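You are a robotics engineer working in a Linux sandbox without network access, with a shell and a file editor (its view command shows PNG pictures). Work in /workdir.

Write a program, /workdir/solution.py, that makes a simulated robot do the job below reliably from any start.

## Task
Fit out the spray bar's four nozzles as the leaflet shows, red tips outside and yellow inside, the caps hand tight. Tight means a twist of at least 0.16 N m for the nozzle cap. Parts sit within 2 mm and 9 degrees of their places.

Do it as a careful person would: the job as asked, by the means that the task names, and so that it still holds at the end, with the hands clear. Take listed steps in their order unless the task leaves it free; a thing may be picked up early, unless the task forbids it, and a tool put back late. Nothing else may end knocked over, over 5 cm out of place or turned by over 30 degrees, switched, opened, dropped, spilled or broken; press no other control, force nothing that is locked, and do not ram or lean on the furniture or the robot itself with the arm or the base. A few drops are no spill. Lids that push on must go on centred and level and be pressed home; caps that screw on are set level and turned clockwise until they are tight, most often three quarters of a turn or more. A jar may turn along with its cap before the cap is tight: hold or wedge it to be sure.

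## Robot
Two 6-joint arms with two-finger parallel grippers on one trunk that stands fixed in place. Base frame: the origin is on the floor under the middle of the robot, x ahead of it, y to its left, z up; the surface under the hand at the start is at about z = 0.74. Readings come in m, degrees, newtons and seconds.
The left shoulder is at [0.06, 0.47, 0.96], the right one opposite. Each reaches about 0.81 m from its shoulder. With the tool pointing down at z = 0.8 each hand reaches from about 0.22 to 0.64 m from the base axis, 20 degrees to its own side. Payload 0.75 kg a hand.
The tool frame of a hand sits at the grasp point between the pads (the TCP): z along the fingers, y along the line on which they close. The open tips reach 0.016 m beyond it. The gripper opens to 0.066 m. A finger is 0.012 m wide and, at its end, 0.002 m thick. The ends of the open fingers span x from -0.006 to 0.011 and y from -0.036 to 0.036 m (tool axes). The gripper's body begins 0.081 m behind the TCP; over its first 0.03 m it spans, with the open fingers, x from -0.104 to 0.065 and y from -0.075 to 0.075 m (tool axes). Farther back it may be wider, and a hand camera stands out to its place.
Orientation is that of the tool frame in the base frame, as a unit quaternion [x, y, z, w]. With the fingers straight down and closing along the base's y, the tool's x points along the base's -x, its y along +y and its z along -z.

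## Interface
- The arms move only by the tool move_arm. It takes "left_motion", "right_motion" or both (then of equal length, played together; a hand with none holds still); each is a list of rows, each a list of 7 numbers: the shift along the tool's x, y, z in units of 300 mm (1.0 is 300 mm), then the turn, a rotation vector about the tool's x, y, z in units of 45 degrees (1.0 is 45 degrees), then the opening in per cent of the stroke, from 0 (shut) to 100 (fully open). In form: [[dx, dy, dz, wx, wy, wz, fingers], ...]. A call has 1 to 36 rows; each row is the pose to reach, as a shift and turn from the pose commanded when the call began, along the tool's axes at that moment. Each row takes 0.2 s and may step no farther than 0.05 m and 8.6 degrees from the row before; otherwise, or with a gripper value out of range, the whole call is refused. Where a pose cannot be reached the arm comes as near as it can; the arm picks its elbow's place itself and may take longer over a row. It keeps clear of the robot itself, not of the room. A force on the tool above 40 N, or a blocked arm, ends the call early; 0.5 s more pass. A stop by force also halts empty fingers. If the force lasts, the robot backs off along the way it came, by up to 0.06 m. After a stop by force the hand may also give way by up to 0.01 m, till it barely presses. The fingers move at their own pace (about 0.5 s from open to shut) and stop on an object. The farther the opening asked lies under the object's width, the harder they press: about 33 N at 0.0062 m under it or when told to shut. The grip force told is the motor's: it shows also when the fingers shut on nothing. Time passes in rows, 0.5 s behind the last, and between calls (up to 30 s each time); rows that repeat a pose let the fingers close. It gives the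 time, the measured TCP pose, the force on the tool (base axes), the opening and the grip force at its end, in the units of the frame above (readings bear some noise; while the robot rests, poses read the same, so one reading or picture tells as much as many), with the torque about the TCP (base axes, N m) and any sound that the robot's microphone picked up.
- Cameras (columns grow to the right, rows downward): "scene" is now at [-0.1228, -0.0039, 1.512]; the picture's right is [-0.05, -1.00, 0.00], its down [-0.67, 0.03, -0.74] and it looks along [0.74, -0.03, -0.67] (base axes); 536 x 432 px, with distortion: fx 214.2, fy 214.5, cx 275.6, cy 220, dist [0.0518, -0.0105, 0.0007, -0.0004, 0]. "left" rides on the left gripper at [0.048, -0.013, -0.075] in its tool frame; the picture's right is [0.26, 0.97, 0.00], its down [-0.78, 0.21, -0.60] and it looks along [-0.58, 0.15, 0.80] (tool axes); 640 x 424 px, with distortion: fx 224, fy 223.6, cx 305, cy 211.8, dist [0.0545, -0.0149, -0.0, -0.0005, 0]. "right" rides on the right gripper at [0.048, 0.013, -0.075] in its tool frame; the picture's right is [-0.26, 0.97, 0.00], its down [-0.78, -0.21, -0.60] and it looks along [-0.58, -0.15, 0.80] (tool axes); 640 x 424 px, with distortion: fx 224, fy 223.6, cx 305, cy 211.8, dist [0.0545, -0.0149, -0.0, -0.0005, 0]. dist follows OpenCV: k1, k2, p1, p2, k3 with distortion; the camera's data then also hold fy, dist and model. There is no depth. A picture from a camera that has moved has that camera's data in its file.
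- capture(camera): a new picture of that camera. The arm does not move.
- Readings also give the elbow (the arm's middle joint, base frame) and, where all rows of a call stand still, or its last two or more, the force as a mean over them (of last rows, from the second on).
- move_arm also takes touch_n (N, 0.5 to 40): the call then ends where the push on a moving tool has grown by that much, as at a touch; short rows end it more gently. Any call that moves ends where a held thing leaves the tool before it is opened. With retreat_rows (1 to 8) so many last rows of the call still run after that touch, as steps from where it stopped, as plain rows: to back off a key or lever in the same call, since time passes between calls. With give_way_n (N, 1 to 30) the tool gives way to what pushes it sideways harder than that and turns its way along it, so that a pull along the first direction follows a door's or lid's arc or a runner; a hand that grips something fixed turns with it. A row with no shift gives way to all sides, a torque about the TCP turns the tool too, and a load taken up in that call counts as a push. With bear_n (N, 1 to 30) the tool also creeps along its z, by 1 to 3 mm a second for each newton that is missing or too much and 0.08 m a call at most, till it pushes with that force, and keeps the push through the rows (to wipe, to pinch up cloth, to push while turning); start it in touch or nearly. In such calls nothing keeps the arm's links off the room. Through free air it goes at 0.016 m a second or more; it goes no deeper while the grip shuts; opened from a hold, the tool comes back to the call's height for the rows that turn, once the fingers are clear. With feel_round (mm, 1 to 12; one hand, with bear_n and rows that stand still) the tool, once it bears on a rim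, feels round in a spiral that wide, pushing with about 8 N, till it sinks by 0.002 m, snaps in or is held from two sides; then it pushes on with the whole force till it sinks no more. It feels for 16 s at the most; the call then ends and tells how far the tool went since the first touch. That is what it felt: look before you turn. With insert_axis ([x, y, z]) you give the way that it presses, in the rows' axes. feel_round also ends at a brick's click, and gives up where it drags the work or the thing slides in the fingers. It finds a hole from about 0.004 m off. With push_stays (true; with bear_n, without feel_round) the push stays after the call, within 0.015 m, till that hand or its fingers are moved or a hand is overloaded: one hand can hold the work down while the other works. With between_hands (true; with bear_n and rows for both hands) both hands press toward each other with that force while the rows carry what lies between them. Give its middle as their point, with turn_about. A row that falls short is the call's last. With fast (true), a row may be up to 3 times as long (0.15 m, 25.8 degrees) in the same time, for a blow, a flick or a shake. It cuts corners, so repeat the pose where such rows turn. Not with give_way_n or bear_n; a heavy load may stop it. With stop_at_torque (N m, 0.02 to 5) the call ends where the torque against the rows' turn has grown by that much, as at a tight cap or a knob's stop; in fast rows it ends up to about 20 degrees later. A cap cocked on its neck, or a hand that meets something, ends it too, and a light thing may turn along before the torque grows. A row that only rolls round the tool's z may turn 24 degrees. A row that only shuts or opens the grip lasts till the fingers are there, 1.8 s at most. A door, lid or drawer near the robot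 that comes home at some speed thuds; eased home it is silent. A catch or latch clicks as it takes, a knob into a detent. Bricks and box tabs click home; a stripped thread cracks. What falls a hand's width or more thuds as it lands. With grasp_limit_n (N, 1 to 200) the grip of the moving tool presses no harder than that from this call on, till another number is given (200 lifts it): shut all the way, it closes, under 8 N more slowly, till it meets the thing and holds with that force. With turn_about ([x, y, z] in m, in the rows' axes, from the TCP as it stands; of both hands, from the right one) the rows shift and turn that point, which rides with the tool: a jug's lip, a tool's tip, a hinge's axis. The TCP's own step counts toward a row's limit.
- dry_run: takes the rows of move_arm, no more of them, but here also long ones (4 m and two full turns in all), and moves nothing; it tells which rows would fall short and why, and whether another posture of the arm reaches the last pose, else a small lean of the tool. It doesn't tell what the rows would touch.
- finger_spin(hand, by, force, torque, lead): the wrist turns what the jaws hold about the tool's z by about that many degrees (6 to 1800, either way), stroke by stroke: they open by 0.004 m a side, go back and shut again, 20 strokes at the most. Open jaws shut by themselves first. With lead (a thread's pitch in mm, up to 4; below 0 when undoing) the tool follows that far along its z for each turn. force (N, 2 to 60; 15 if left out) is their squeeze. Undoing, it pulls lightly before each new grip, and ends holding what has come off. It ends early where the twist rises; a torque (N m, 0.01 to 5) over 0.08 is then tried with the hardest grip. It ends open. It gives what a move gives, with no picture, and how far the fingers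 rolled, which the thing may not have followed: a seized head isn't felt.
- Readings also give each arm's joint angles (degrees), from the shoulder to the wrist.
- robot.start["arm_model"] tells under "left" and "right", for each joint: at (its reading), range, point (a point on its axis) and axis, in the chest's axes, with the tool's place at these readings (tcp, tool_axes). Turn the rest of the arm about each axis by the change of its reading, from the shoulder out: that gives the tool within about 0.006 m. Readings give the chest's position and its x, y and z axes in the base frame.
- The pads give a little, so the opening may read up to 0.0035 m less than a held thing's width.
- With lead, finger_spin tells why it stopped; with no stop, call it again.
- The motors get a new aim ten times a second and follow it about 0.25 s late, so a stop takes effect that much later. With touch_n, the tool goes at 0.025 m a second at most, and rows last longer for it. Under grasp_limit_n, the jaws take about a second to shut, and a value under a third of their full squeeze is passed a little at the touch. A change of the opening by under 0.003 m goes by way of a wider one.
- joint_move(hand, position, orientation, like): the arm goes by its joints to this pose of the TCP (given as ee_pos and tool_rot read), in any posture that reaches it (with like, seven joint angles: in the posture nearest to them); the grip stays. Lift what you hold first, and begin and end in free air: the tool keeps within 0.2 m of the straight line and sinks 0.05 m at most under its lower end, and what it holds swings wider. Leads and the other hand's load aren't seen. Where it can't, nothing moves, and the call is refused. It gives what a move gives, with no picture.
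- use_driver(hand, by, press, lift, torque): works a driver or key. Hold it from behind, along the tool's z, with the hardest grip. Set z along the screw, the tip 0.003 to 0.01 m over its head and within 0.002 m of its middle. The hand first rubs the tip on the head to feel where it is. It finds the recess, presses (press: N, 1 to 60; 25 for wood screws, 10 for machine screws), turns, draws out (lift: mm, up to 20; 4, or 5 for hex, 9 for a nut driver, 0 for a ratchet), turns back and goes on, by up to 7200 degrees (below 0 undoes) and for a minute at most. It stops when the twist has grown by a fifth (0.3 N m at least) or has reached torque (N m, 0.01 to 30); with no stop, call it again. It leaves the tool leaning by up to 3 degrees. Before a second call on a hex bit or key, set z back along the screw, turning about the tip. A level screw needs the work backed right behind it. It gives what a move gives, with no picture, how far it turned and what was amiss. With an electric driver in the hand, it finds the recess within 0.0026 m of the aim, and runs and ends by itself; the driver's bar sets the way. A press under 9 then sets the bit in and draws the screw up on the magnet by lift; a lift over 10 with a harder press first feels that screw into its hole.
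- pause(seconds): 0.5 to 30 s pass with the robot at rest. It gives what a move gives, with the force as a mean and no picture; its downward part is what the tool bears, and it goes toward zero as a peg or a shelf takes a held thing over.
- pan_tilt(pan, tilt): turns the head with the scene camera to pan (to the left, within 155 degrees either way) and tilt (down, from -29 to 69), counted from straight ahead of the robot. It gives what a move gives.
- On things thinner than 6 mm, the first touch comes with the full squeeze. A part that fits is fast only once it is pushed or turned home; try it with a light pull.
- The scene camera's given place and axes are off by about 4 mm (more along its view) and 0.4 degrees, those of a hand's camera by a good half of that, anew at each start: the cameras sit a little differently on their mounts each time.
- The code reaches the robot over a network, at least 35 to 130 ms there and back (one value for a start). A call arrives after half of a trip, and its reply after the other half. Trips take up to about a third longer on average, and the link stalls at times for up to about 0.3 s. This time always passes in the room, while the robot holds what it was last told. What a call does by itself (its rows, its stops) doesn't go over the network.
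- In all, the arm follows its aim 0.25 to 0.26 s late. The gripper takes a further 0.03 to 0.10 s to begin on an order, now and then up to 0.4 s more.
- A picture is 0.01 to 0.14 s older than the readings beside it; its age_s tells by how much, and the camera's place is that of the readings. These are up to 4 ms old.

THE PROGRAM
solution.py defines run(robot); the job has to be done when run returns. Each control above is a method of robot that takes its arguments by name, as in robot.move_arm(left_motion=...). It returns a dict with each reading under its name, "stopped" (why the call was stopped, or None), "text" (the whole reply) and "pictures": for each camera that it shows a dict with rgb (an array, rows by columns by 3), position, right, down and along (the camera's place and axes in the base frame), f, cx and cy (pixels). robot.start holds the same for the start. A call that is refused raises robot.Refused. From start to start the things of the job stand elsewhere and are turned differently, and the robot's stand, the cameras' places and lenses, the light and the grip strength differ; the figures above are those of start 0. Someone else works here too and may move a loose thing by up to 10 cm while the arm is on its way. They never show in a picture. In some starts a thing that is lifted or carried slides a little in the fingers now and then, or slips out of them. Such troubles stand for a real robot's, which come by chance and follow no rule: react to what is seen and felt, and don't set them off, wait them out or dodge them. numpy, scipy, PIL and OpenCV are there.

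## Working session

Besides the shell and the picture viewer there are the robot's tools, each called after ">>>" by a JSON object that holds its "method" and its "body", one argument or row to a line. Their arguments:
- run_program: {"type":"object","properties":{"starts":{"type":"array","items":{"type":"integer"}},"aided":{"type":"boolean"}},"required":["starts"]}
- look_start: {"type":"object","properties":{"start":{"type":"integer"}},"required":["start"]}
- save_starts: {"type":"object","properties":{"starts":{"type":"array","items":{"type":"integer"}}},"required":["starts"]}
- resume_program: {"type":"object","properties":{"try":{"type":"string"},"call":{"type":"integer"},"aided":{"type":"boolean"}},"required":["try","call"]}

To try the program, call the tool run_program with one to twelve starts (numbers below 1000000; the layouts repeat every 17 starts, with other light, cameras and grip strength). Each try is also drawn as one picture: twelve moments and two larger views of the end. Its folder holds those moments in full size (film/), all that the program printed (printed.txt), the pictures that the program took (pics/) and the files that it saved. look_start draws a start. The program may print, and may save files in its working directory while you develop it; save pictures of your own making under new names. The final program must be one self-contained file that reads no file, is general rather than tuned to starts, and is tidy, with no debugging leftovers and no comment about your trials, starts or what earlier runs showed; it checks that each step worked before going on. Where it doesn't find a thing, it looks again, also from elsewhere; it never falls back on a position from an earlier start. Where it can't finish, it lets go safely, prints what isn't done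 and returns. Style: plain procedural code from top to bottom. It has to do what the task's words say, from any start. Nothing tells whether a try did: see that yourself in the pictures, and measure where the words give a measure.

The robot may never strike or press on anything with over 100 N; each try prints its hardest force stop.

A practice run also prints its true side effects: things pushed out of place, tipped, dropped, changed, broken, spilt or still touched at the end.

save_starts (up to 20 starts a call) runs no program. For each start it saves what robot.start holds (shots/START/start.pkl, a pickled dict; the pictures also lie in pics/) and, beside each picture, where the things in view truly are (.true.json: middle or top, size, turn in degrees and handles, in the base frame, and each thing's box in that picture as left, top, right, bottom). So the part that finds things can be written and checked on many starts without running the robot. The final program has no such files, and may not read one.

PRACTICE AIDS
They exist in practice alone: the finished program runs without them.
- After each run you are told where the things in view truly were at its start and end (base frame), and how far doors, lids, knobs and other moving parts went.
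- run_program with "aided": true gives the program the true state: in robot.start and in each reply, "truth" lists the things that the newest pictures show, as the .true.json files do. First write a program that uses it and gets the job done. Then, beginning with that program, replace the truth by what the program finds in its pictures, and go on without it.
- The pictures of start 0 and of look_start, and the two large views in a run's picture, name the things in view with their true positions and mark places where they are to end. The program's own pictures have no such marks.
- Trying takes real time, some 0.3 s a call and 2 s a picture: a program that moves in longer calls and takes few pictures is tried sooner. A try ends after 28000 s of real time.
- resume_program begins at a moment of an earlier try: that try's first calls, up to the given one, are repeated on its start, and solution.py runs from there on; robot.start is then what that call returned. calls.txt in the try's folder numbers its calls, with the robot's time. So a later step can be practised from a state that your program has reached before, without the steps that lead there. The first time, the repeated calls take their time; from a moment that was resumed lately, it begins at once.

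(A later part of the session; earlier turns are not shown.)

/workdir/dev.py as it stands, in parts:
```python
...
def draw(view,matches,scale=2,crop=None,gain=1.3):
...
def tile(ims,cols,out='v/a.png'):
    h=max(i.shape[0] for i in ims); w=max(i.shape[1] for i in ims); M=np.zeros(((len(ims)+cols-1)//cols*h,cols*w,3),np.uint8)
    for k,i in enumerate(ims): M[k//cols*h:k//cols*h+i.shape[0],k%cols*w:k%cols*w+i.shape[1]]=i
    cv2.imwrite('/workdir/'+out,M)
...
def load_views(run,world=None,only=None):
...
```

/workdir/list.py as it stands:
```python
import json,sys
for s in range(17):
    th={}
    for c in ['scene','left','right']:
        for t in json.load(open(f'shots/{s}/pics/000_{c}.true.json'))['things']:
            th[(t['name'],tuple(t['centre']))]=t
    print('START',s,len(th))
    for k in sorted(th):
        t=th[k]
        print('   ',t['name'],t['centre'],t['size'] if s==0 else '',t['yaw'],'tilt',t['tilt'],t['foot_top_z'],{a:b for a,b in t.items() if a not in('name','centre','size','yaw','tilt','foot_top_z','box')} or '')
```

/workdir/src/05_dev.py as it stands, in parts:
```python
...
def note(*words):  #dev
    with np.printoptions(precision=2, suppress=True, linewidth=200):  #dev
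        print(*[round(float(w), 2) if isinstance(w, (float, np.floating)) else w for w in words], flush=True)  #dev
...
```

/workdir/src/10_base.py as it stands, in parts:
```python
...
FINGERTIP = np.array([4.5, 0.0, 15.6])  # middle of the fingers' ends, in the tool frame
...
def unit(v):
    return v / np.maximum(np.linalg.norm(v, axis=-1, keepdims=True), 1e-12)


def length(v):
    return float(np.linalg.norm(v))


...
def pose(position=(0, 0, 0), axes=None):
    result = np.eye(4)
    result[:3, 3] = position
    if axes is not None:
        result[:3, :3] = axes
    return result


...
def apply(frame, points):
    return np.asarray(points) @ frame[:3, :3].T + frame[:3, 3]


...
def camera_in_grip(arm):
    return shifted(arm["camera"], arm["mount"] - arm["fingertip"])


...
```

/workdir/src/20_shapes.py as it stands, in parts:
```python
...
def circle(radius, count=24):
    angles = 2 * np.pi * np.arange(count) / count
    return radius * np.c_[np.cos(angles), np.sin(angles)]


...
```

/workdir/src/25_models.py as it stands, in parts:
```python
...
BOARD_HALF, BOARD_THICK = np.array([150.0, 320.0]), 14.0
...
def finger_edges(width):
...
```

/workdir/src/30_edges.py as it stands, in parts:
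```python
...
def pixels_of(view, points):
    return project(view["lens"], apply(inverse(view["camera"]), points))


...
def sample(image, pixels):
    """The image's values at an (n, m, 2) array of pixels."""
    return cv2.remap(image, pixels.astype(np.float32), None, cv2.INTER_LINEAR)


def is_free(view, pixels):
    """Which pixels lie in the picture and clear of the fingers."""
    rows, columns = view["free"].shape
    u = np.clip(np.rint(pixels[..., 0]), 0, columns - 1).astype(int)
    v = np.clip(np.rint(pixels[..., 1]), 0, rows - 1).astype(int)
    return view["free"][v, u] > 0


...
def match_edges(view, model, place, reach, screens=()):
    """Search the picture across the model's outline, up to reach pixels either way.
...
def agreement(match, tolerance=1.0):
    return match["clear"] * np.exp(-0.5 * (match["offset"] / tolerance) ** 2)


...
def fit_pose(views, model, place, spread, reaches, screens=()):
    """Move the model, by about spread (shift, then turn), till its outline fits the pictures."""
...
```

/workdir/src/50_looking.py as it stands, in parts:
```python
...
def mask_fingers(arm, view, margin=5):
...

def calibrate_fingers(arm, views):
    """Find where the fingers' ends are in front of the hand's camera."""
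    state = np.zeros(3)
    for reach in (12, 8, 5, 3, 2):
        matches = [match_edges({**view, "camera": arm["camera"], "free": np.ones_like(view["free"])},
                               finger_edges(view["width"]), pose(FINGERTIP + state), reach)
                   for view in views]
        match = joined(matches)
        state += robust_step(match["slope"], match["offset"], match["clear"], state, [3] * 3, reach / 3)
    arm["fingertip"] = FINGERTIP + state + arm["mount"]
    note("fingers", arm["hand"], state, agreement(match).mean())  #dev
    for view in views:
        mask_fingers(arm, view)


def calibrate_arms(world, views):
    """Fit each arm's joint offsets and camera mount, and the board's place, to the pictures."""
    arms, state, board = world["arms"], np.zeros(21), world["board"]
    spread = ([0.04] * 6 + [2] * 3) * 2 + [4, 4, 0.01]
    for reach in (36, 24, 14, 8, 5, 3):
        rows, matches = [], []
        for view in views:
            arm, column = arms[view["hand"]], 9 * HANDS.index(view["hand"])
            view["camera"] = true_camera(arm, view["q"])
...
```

View /workdir/start0/pics/000_scene.png

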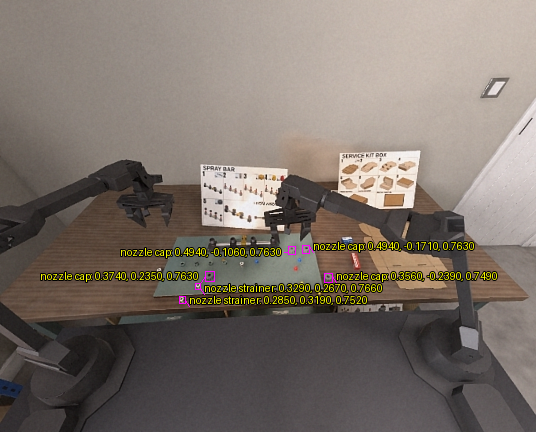

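```bash
cd /workdir; cat > t2.py <<'EOF'
from dev import *
def fused(w,V,h):
    g=np.stack(np.mgrid[200:-200:-1.5,520:-620:-1.5],-1); on=(np.abs(g)<BOARD_HALF).all(-1)
    G=apply(w['board'],np.dstack([g,np.where(on,h,h-14)])).astype(np.float32)
    S=0;W=0
    for v in V:
        px=pixels_of(v,G); d=G-v['camera'][:3,3]; r=np.linalg.norm(d,axis=-1); ok=is_free(v,px)&(-d[...,2]/r>0.6)
        wt=ok*(200/r)**3; S=S+wt[...,None]*np.log(10.+sample(v['smooth'],px)); W=W+wt
    return np.clip(np.exp(S/np.maximum(W,1e-9)[...,None])-10,0,255).astype(np.uint8)[...,::-1]
for s in sys.argv[1:]:
    run=f'runs/021_start{s}'; w=pickle.load(open(run+'/w1.pkl','rb')); V=load_views(run,w)
    for v in V: v.pop('rgb')
    pickle.dump((w,V),open(f'/tmp/sv{s}.pkl','wb'))
    cv2.imwrite(f'v/m{s}.png',cv2.resize(np.vstack([fused(w,V,4),fused(w,V,24)]),None,fx=2,fy=2,interpolation=cv2.INTER_CUBIC))
EOF
time python3 t2.py 18 19 20 21 22 23 27 32; python3 list.py | awk '/START (1|4|10|15) /{p=1;print;next} /START/{p=0} p' | cut -c1-90
```

```text
START 1 16
    blue spray tip [0.44, -0.1, 0.761]  -90.0 tilt 0 [0.754, 0.769] 
    nozzle cap [0.294, -0.14, 0.757]  40.0 tilt 37 [0.736, 0.777] 
    nozzle cap [0.377, -0.131, 0.763]  100.0 tilt 0 [0.754, 0.772] 
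    nozzle cap [0.386, -0.059, 0.763]  132.0 tilt 0 [0.754, 0.772] 
    nozzle cap [0.507, -0.382, 0.749]  143.0 tilt 0 [0.74, 0.758] 
    nozzle strainer [0.31, 0.162, 0.766]  49.0 tilt 0 [0.754, 0.778] 
    nozzle strainer [0.365, 0.049, 0.766]  -90.0 tilt 0 [0.754, 0.778] 
    nozzle strainer [0.479, 0.015, 0.766]  -99.0 tilt 0 [0.754, 0.778] 
    red spray tip [0.34, -0.02, 0.761]  -149.0 tilt 0 [0.754, 0.769] 
    red spray tip [0.398, -0.276, 0.761]  -86.0 tilt 0 [0.754, 0.769] 
    swirl core [0.314, 0.021, 0.758]  7.0 tilt 0 [0.754, 0.762] 
    swirl core [0.366, -0.222, 0.758]  -47.0 tilt 0 [0.754, 0.762] 
    swirl core [0.414, 0.238, 0.758]  -151.0 tilt 0 [0.754, 0.762] 
    swirl core [0.445, -0.152, 0.758]  135.0 tilt 0 [0.754, 0.762] 
    yellow spray tip [0.324, -0.344, 0.761]  -37.0 tilt 0 [0.754, 0.769] 
    yellow spray tip [0.483, 0.076, 0.761]  2.0 tilt 0 [0.754, 0.769] 
START 4 16
    nozzle cap [0.343, 0.004, 0.763]  -3.0 tilt 0 [0.754, 0.772] 
    nozzle cap [0.35, -0.279, 0.756]  157.0 tilt 90 [0.735, 0.776] 
    nozzle cap [0.392, -0.175, 0.763]  -56.0 tilt 0 [0.754, 0.772] 
    nozzle cap [0.417, 0.118, 0.763]  -95.0 tilt 0 [0.754, 0.772] 
    nozzle strainer [0.272, 0.227, 0.746]  84.0 tilt 83 [0.736, 0.757] 
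    nozzle strainer [0.306, -0.089, 0.766]  -142.0 tilt 0 [0.754, 0.778] 
    nozzle strainer [0.481, -0.067, 0.766]  -111.0 tilt 0 [0.754, 0.778] 
    nozzle strainer [0.481, 0.364, 0.766]  -127.0 tilt 0 [0.754, 0.778] 
    red spray tip [0.483, -0.291, 0.748]  24.0 tilt 0 [0.74, 0.755] 
    spray bar board [0.455, 0.06, 0.752]  -90.0 tilt 0 [0.74, 0.765] 
    swirl core [0.322, 0.322, 0.758]  -109.0 tilt 0 [0.754, 0.762] 
    swirl core [0.345, 0.064, 0.758]  93.0 tilt 0 [0.754, 0.762] 
    swirl core [0.346, 0.406, 0.744]  -118.0 tilt 0 [0.74, 0.748] 
    swirl core [0.442, 0.349, 0.758]  -67.0 tilt 0 [0.754, 0.762] 
    yellow spray tip [0.323, 0.109, 0.761]  -95.0 tilt 0 [0.754, 0.769] 
    yellow spray tip [0.421, -0.031, 0.761]  -51.0 tilt 0 [0.754, 0.769] 
START 10 16
    nozzle cap [0.294, 0.095, 0.757]  -25.0 tilt 41 [0.737, 0.777] 
    nozzle cap [0.308, -0.129, 0.763]  -34.0 tilt 0 [0.754, 0.772] 
    nozzle cap [0.318, -0.279, 0.749]  -54.0 tilt 0 [0.74, 0.758] 
    nozzle cap [0.405, -0.096, 0.763]  -70.0 tilt 0 [0.754, 0.772] 
    nozzle strainer [0.277, 0.156, 0.746]  -49.0 tilt 83 [0.736, 0.757] 
    nozzle strainer [0.316, 0.001, 0.766]  -41.0 tilt 0 [0.754, 0.778] 
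    nozzle strainer [0.34, 0.241, 0.766]  -163.0 tilt 0 [0.754, 0.778] 
    nozzle strainer [0.466, 0.399, 0.746]  130.0 tilt 83 [0.736, 0.757] 
    red spray tip [0.37, 0.095, 0.761]  -120.0 tilt 0 [0.754, 0.769] 
    spray bar pipe [0.545, 0.06, 0.781]  -90.0 tilt 0 [0.754, 0.809] 
    swirl core [0.412, 0.187, 0.758]  51.0 tilt 0 [0.754, 0.762] 
    swirl core [0.478, -0.017, 0.758]  126.0 tilt 0 [0.754, 0.762] 
    swirl core [0.489, 0.149, 0.758]  161.0 tilt 0 [0.754, 0.762] 
    swirl core [0.507, 0.254, 0.758]  38.0 tilt 0 [0.754, 0.762] 
    yellow spray tip [0.37, -0.175, 0.761]  -46.0 tilt 0 [0.754, 0.769] 
    yellow spray tip [0.382, 0.015, 0.761]  -47.0 tilt 0 [0.754, 0.769] 
START 15 16
    nozzle cap [0.293, -0.24, 0.756]  -110.0 tilt 36 [0.737, 0.776] 
    nozzle cap [0.359, -0.221, 0.763]  -23.0 tilt 0 [0.754, 0.772] 
    nozzle cap [0.466, -0.039, 0.763]  177.0 tilt 0 [0.754, 0.772] 
    nozzle cap [0.483, -0.41, 0.749]  89.0 tilt 180 [0.74, 0.758] 
    nozzle strainer [0.332, 0.254, 0.766]  92.0 tilt 0 [0.754, 0.778] 
    nozzle strainer [0.409, 0.276, 0.766]  98.0 tilt 0 [0.754, 0.778] 
    nozzle strainer [0.45, 0.238, 0.766]  39.0 tilt 0 [0.754, 0.778] 
    nozzle strainer [0.481, 0.298, 0.752]  120.0 tilt 0 [0.74, 0.764] 
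    red spray tip [0.309, -0.113, 0.761]  9.0 tilt 0 [0.754, 0.769] 
    red spray tip [0.423, 0.144, 0.761]  -37.0 tilt 0 [0.754, 0.769] 
    swirl core [0.3, 0.034, 0.747]  -87.0 tilt 90 [0.737, 0.758] 
    swirl core [0.378, 0.067, 0.758]  -45.0 tilt 0 [0.754, 0.762] 
    swirl core [0.402, -0.135, 0.758]  51.0 tilt 0 [0.754, 0.762] 
    swirl core [0.482, -0.086, 0.758]  171.0 tilt 0 [0.754, 0.762] 
    yellow spray tip [0.286, -0.167, 0.748]  60.0 tilt 0 [0.74, 0.755] 
    yellow spray tip [0.325, 0.083, 0.761]  83.0 tilt 0 [0.754, 0.769] 
real	0m17.312s
user	0m17.108s
sys	0m0.676s
```

View /workdir/v/m27.png

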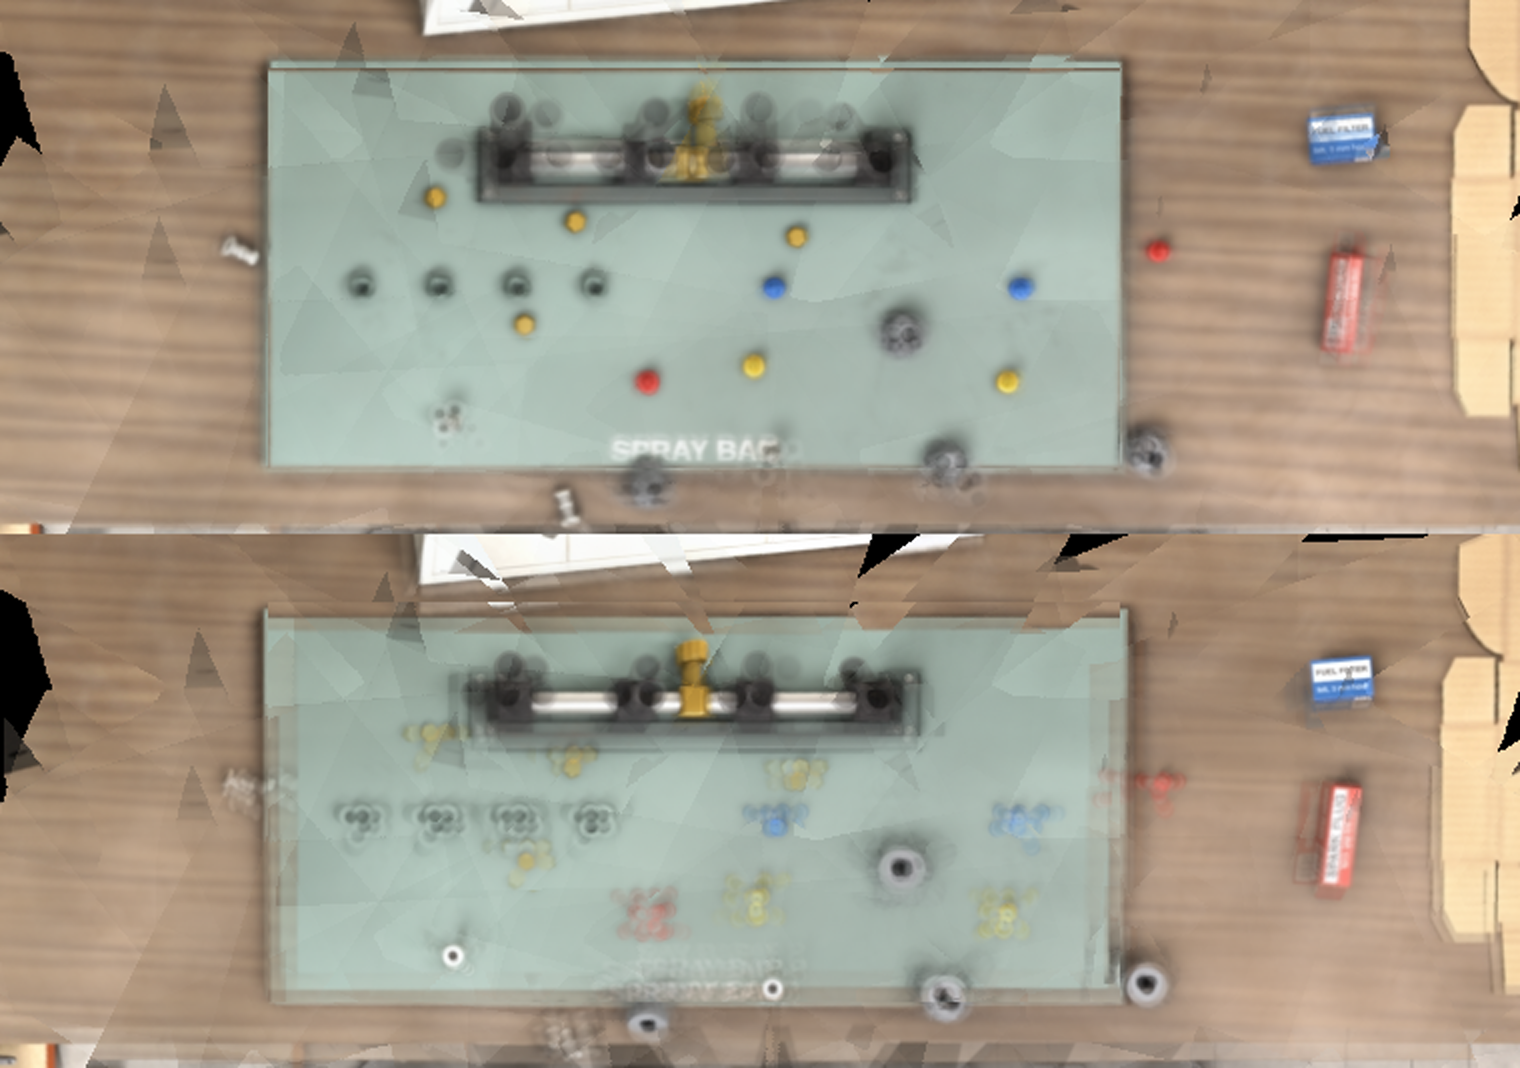

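```bash
cd /workdir; python3 - <<'EOF'
from dev import *
tile([cv2.resize(cv2.imread(f'v/m{s}.png')[:534],None,fx=.5,fy=.5,interpolation=cv2.INTER_AREA) for s in (18,19,20,21,22,23,27,32)],2)
import json
def truths(s):
    th={}
    for c in ['scene','left','right']:
        for t in json.load(open(f'shots/{s}/pics/000_{c}.true.json'))['things']: th[(t['name'],tuple(t['centre']))]=t
    return list(th.values())
ims=[]
for s in (18,19,20,21,22,23,27,32):
    w,V=pickle.load(open(f'/tmp/sv{s}.pkl','rb'))
    for t in truths(s):
        if t['tilt']>5:
            c=np.array(t['centre'])*1000
            U=sorted([v for v in V if is_free(v,pixels_of(v,c))],key=lambda v:length(v['camera'][:3,3]-c))[:4]
            print(s,t['name'],c,t['tilt'],[int(length(v['camera'][:3,3]-c)) for v in U])
            for v in U:
                e=v['camera'][:3,3]; d=unit(c-e); a=unit(np.cross(d,Z)); b=np.cross(d,a)
                g=np.mgrid[-25:25:.3,-25:25:.3]; G=c+g[0][...,None]*b+g[1][...,None]*a
                ims.append(cv2.remap(cv2.imread(v['file']),pixels_of(v,G).astype(np.float32),None,cv2.INTER_CUBIC))
            ims+= [np.zeros((10,10,3),np.uint8)]*(4-len(U))
tile(ims,8,'v/b.png')
EOF
```

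```text
18 nozzle cap [ 294. -140.  757.] 37 [213, 230, 249, 257]
19 red spray tip [ 333. -308.  747.] 180 [227, 266, 279, 284]
20 nozzle cap [ 405. -360.  749.] 180 [242, 256, 257, 263]
21 nozzle strainer [272. 227. 746.] 83 [222, 260, 261, 281]
21 nozzle cap [ 350. -279.  756.] 90 [227, 242, 244, 257]
22 swirl core [347.  90. 747.] 40 [228, 246, 251, 259]
22 nozzle cap [ 332. -253.  755.] 90 [218, 244, 251, 260]Traceback (most recent call last):
  File "<stdin>", line 12, in <module>
  File "<stdin>", line 7, in truths
FileNotFoundError: [Errno 2] No such file or directory: 'shots/23/pics/000_scene.true.json'
```

View /workdir/v/a.png

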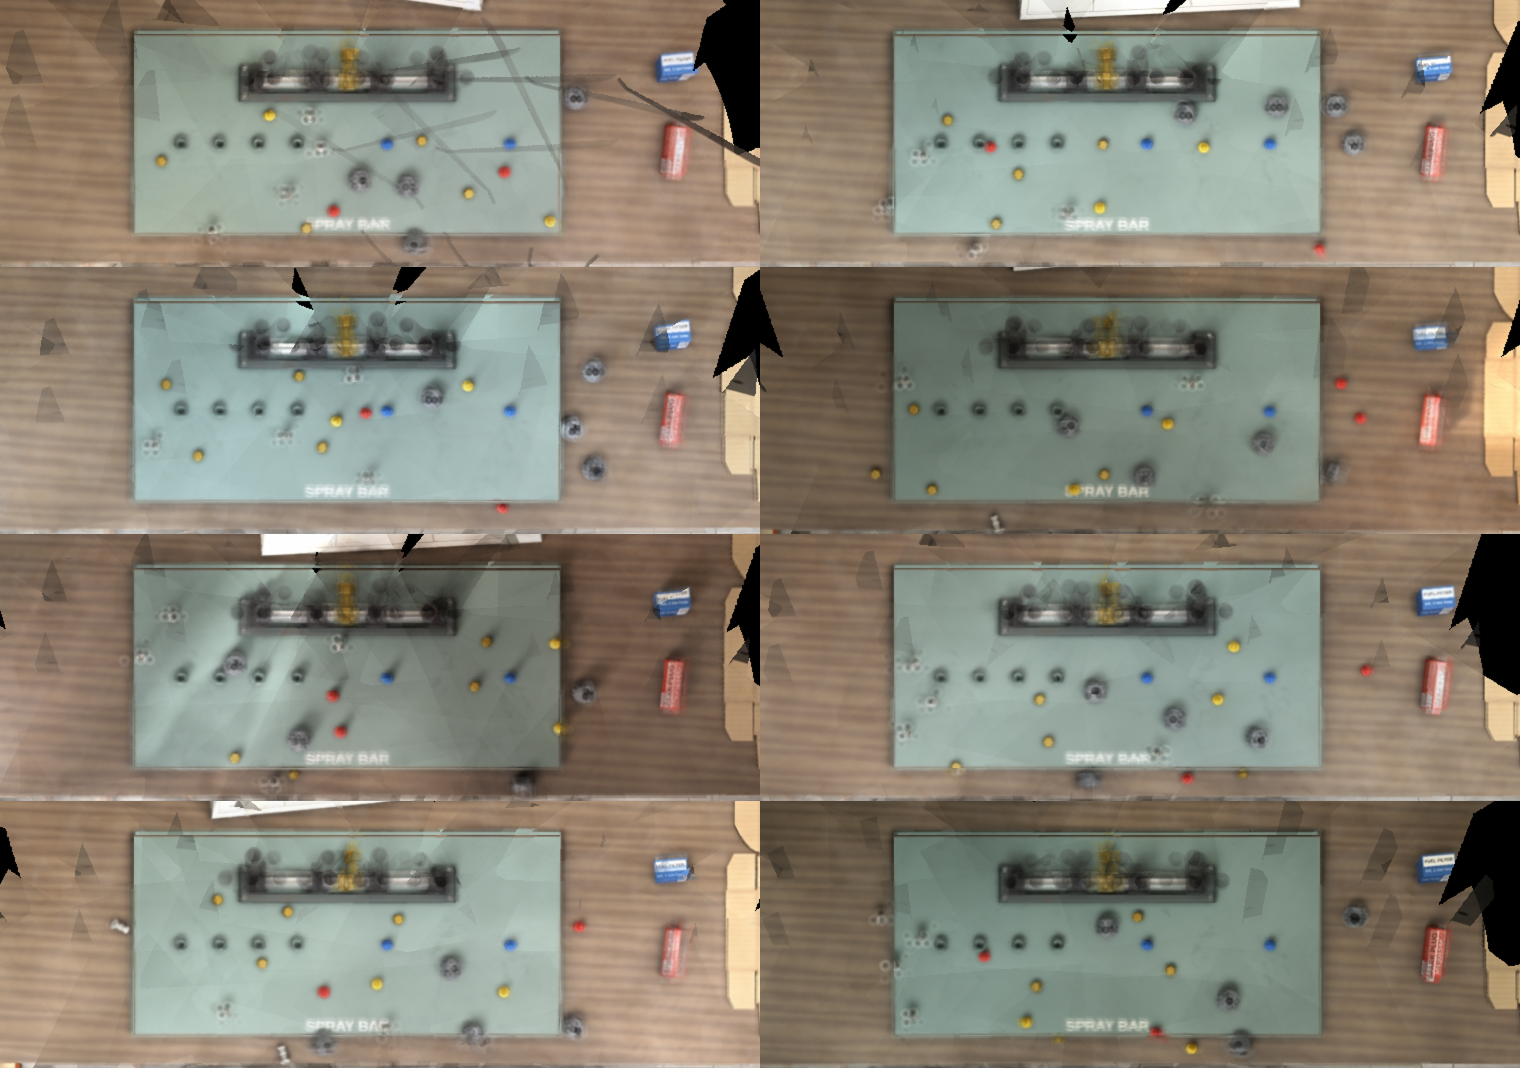

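View /workdir/v/b.png

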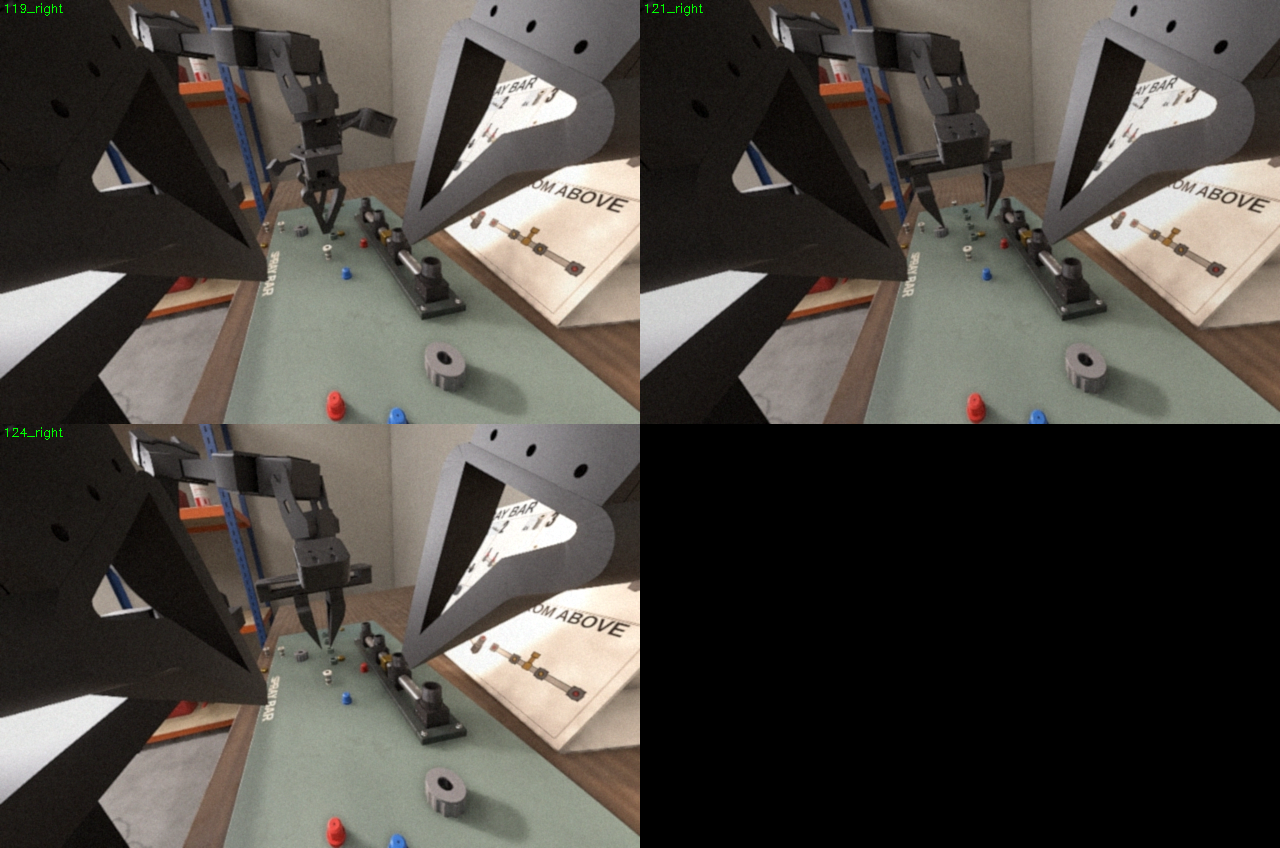

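```bash
cd /workdir; cat >> dev.py <<'EOF'
def truths(s):
    th={}
    for d in glob.glob('/workdir/shots/*'):
        if int(d.split('/')[-1])%17!=s%17: continue
        for c in ['scene','left','right']:
            for t in json.load(open(f'{d}/pics/000_{c}.true.json'))['things']: th[(t['name'],tuple(np.round(t['centre'],2)))]=t
    return list(th.values())
def closeup(v,c,half=25,step=.3,matches=()):
    e=v['camera'][:3,3]; d=unit(c-e); a=unit(np.cross(d,Z+.01*X)); b=np.cross(d,a)
    g=np.mgrid[-half:half:step,-half:half:step]; G=c+g[0][...,None]*b+g[1][...,None]*a
    im=cv2.remap(cv2.imread(v['file']),pixels_of(v,G).astype(np.float32),None,cv2.INTER_CUBIC)
    for m in matches:
        for p,ok in zip(m['points'],agreement(m)):
            p=e+(p-e)*((c-e)@d)/((p-e)@d)-c
            cv2.circle(im,(int((p@a+half)/step),int((p@b+half)/step)),0,(0,255,0) if ok>.4 else (255,0,255),-1)
    return im
EOF
python3 - <<'EOF'
from dev import *
ims=[]
for s in (18,19,20,21,22,23,27,32):
    w,V=pickle.load(open(f'/tmp/sv{s}.pkl','rb'))
    for t in truths(s):
        if t['tilt']>5:
            c=np.array(t['centre'])*1000
            U=sorted([v for v in V if is_free(v,pixels_of(v,c))],key=lambda v:length(v['camera'][:3,3]-c))[:3]
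            print(s,t['name'],c,t['tilt'],[int(length(v['camera'][:3,3]-c)) for v in U])
            ims+=[closeup(v,c) for v in U]
            ims+= [np.zeros((10,10,3),np.uint8)]*(3-len(U))
tile(ims,9,'v/b.png')
w,V=pickle.load(open(f'/tmp/sv18.pkl','rb')); a=w['arms']['right']; ims=[]
for v in [v for v in V if v['hand']=='right'][:2]:
    v['rgb']=cv2.imread(v['file'])[...,::-1]; u={**v,'camera':camera_in_grip(a),'free':np.ones_like(v['free'])}
    ims.append(draw(u,[match_edges(u,finger_edges(v['width']),np.eye(4),2)],1))
print(a['fingertip'],a['mount'],v['width'])
tile(ims,2)
EOF
```

```text
18 nozzle cap [ 294. -140.  757.] 37 [213, 230, 249]
19 red spray tip [ 333. -308.  747.] 180 [227, 266, 279]
20 nozzle cap [ 405. -360.  749.] 180 [242, 256, 257]
21 nozzle strainer [272. 227. 746.] 83 [222, 260, 261]
21 nozzle cap [ 350. -279.  756.] 90 [227, 242, 244]
22 swirl core [347.  90. 747.] 40 [228, 246, 251]
22 nozzle cap [ 332. -253.  755.] 90 [218, 244, 251]
23 swirl core [ 297. -244.  747.] 37 [223, 244, 246]
23 nozzle cap [288. -12. 755.] 90 [210, 216, 248]
27 nozzle strainer [466. 399. 746.] 83 [229, 251, 253]
27 nozzle strainer [277. 156. 746.] 83 [227, 245, 268]
27 nozzle cap [294.  95. 757.] 41 [220, 242, 242]
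32 swirl core [300.  34. 747.] 90 [214, 225, 240]
32 nozzle cap [ 293. -240.  756.] 36 [210, 241, 247]
32 nozzle cap [ 483. -409.  749.] 180 [225, 241, 254]
[ 4.86  2.34 11.46] [ 1.8   4.6  -0.05] 66.10000000000001
```

View /workdir/v/b.png

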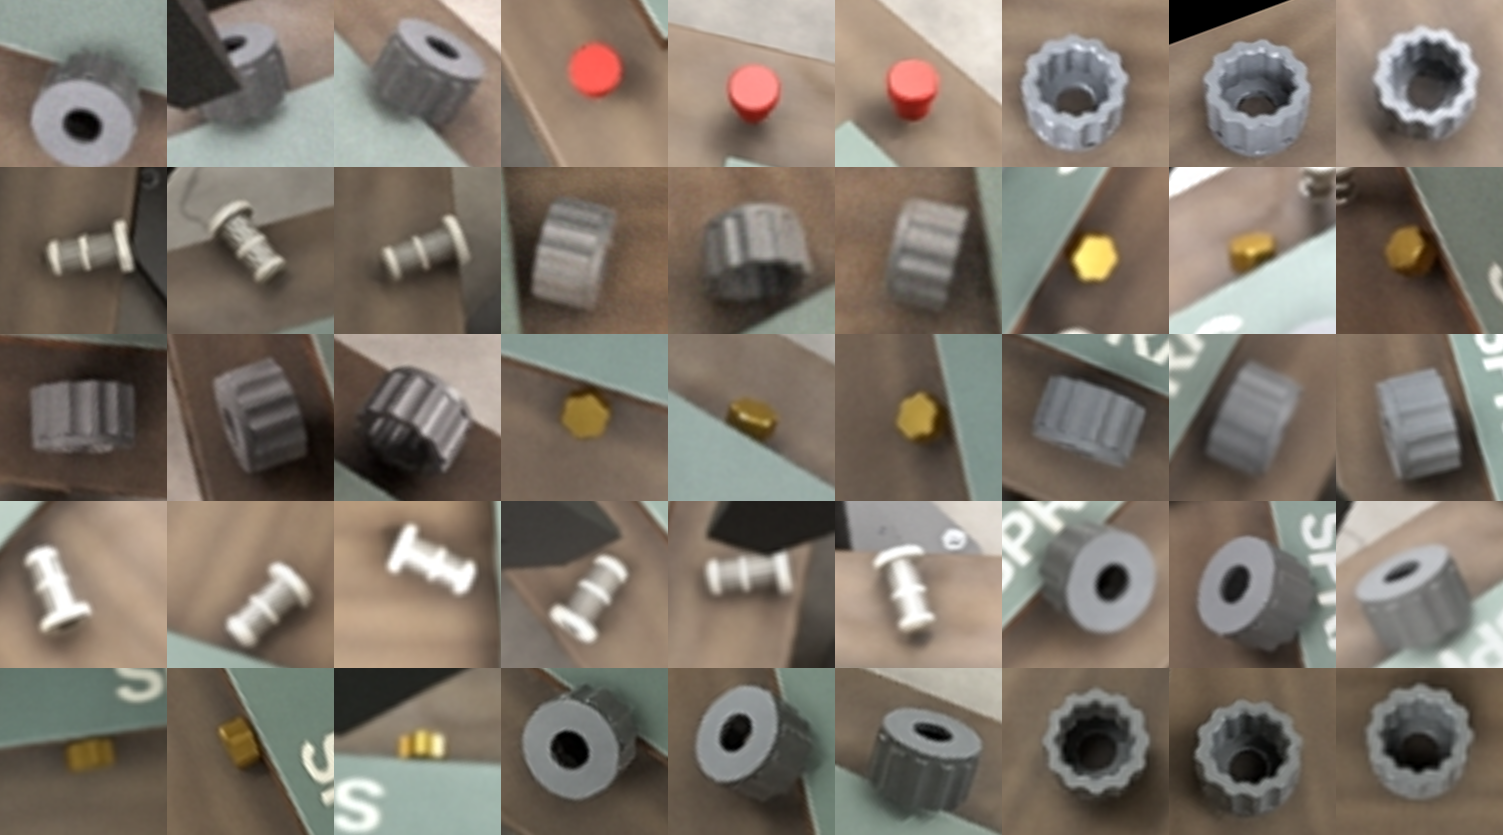

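View /workdir/v/a.png

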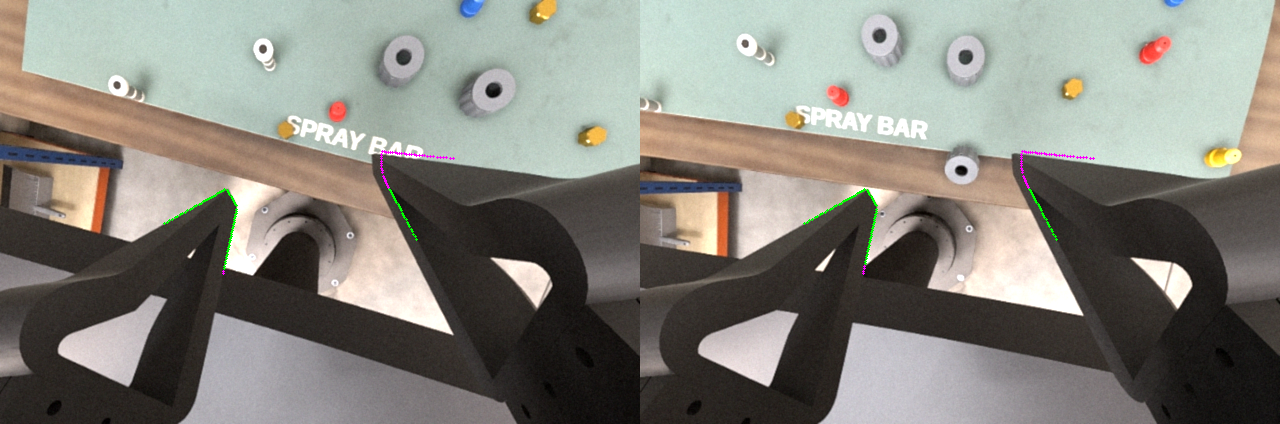

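```bash
cd /workdir; python3 - <<'EOF'
import re
s=open('src/50_looking.py').read()
a=s.index('def calibrate_fingers'); b=s.index('def calibrate_arms')
s=s[:a]+'''def calibrate_fingers(arm, views):
    """Find where the ends of the open fingers are in front of the hand's camera."""
    blend = {"smooth": np.mean([view["smooth"] for view in views], axis=0, dtype=np.float32),
             "lens": views[0]["lens"], "camera": arm["camera"], "free": np.ones_like(views[0]["free"])}
    guesses = [pose(FINGERTIP + (x, y, z)) for x in (-4, 0, 4) for y in (-4, 0, 4) for z in (-5, 0, 5)]
    place, score = best_fit([blend], finger_edges(np.median([view["width"] for view in views])),
                            guesses, [3, 3, 3, 0, 0, 0], (10, 6, 3, 2))
    arm["fingertip"] = place[:3, 3] + arm["mount"]
    note("fingers", arm["hand"], place[:3, 3] - FINGERTIP, score)  #dev
    for view in views:
        mask_fingers(arm, view)
    return score > 0.6


'''+s[b:]
open('src/50_looking.py','w').write(s)
s=open('src/30_edges.py').read()
s+='''def best_fit(views, model, guesses, spread, reaches, screens=()):
    """The best of the fits from these poses, and the share of its outline that was seen."""
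    fits = [fit_pose(views, model, guess, spread, reaches, screens) for guess in guesses]
    scores = [agreement(match).sum() / (len(match["offset"]) + 3) for _, match in fits]
    return fits[int(np.argmax(scores))][0], max(scores)


'''
open('src/30_edges.py','w').write(s)
EOF
cat > t3.py <<'EOF'
from dev import *
ims=[]
for s in (18,19,20,21,22,23,27,32):
    w,V=pickle.load(open(f'/tmp/sv{s}.pkl','rb'))
    for h,a in w['arms'].items():
        print(s,a['fingertip']-a['mount']-FINGERTIP,a['mount'],end=' '); calibrate_fingers(a,[v for v in V if v['hand']==h])
    pickle.dump((w,V),open(f'/tmp/sv{s}.pkl','wb'))
    g=np.stack(np.mgrid[170:-200:-2,480:-560:-2],-1); on=(np.abs(g)<BOARD_HALF).all(-1)
    G=apply(w['board'],np.dstack([g,np.where(on,6,6-14)])).astype(np.float32)
    S=0;W=0;t=time.time()
    for v in V:
        change=np.log((v['smooth']+np.float32(20))/(cv2.medianBlur(v['smooth'],71)+np.float32(20)))
        px=pixels_of(v,G); c=sample(change,px); grey=c.mean(-1)
        f=np.sqrt(0.1*grey**2+((c-grey[...,None])**2).sum(-1))
        f=np.clip((f-0.03)/0.07,0,1)
        d=G-v['camera'][:3,3]; r=np.linalg.norm(d,axis=-1); ok=is_free(v,px)&(-d[...,2]/r>0.6)
        wt=ok*(200/r)**2; S=S+wt*f; W=W+wt
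    F=cv2.GaussianBlur(S/(W+.1),(0,0),1.2)
    ims.append(cv2.resize(cv2.applyColorMap((F*255).astype(np.uint8),cv2.COLORMAP_JET),None,fx=1.45,fy=1.45))
print(time.time()-t)
tile(ims,2)
EOF
python3 t3.py
```

```text
18 [-3.83  2.88  4.28] [ 2.23 -2.48 -2.2 ] fingers left [-3.83  2.88  4.27] 0.96
18 [-1.44 -2.26 -4.09] [ 1.8   4.6  -0.05] fingers right [-3.97 -4.78  1.68] 0.96
19 [-0.8  -0.53 -1.65] [0.08 0.51 2.76] fingers left [-0.8  -0.53 -1.71] 0.93
19 [1.93 0.02 0.41] [-2.51  0.34  0.63] fingers right [1.88 0.03 0.1 ] 0.87
20 [-1.15 -3.28  3.03] [ 0.42  3.26 -2.07] fingers left [-1.13 -3.28  2.99] 0.95
20 [-0.66 -0.95  3.48] [ 0.09 -0.79 -2.02] fingers right [-0.66 -0.95  3.46] 0.94
21 [-3.32 -0.77 -1.83] [2.39 0.86 1.59] fingers left [-3.31 -0.78 -1.87] 0.96
21 [-0.85 -0.77  2.27] [-0.34  0.01 -3.1 ] fingers right [-0.83 -0.77  2.21] 0.95
22 [-1.58 -0.42  1.16] [-0.21  1.09  0.06] fingers left [-1.57 -0.43  0.99] 0.92
22 [-3.98 -1.29  3.19] [ 2.21  1.08 -1.71] fingers right [-3.95 -1.28  3.04] 0.94
23 [0.33 0.9  1.35] [-2.05 -1.43  0.6 ] fingers left [0.33 0.89 1.23] 0.91
23 [ 3.2  -1.76  1.14] [-5.34  1.42  0.01] fingers right [ 3.21 -1.75  1.06] 0.96
27 [-5.35  0.86  1.42] [ 4.78 -0.72 -1.34] fingers left [-5.33  0.86  1.36] 0.96
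27 [ 5.53  1.43 -2.7 ] [-4.57 -1.52 -0.33] fingers right [ 5.52  1.43 -2.68] 0.96
32 [ 3.17 -0.1  -1.2 ] [-2.61  0.96 -2.15] fingers left [ 3.17 -0.11 -1.24] 0.96
32 [ 1.2  -3.17  1.43] [-1.96  2.6  -1.13] fingers right [ 1.21 -3.17  1.43] 0.94
0.9225771427154541
```

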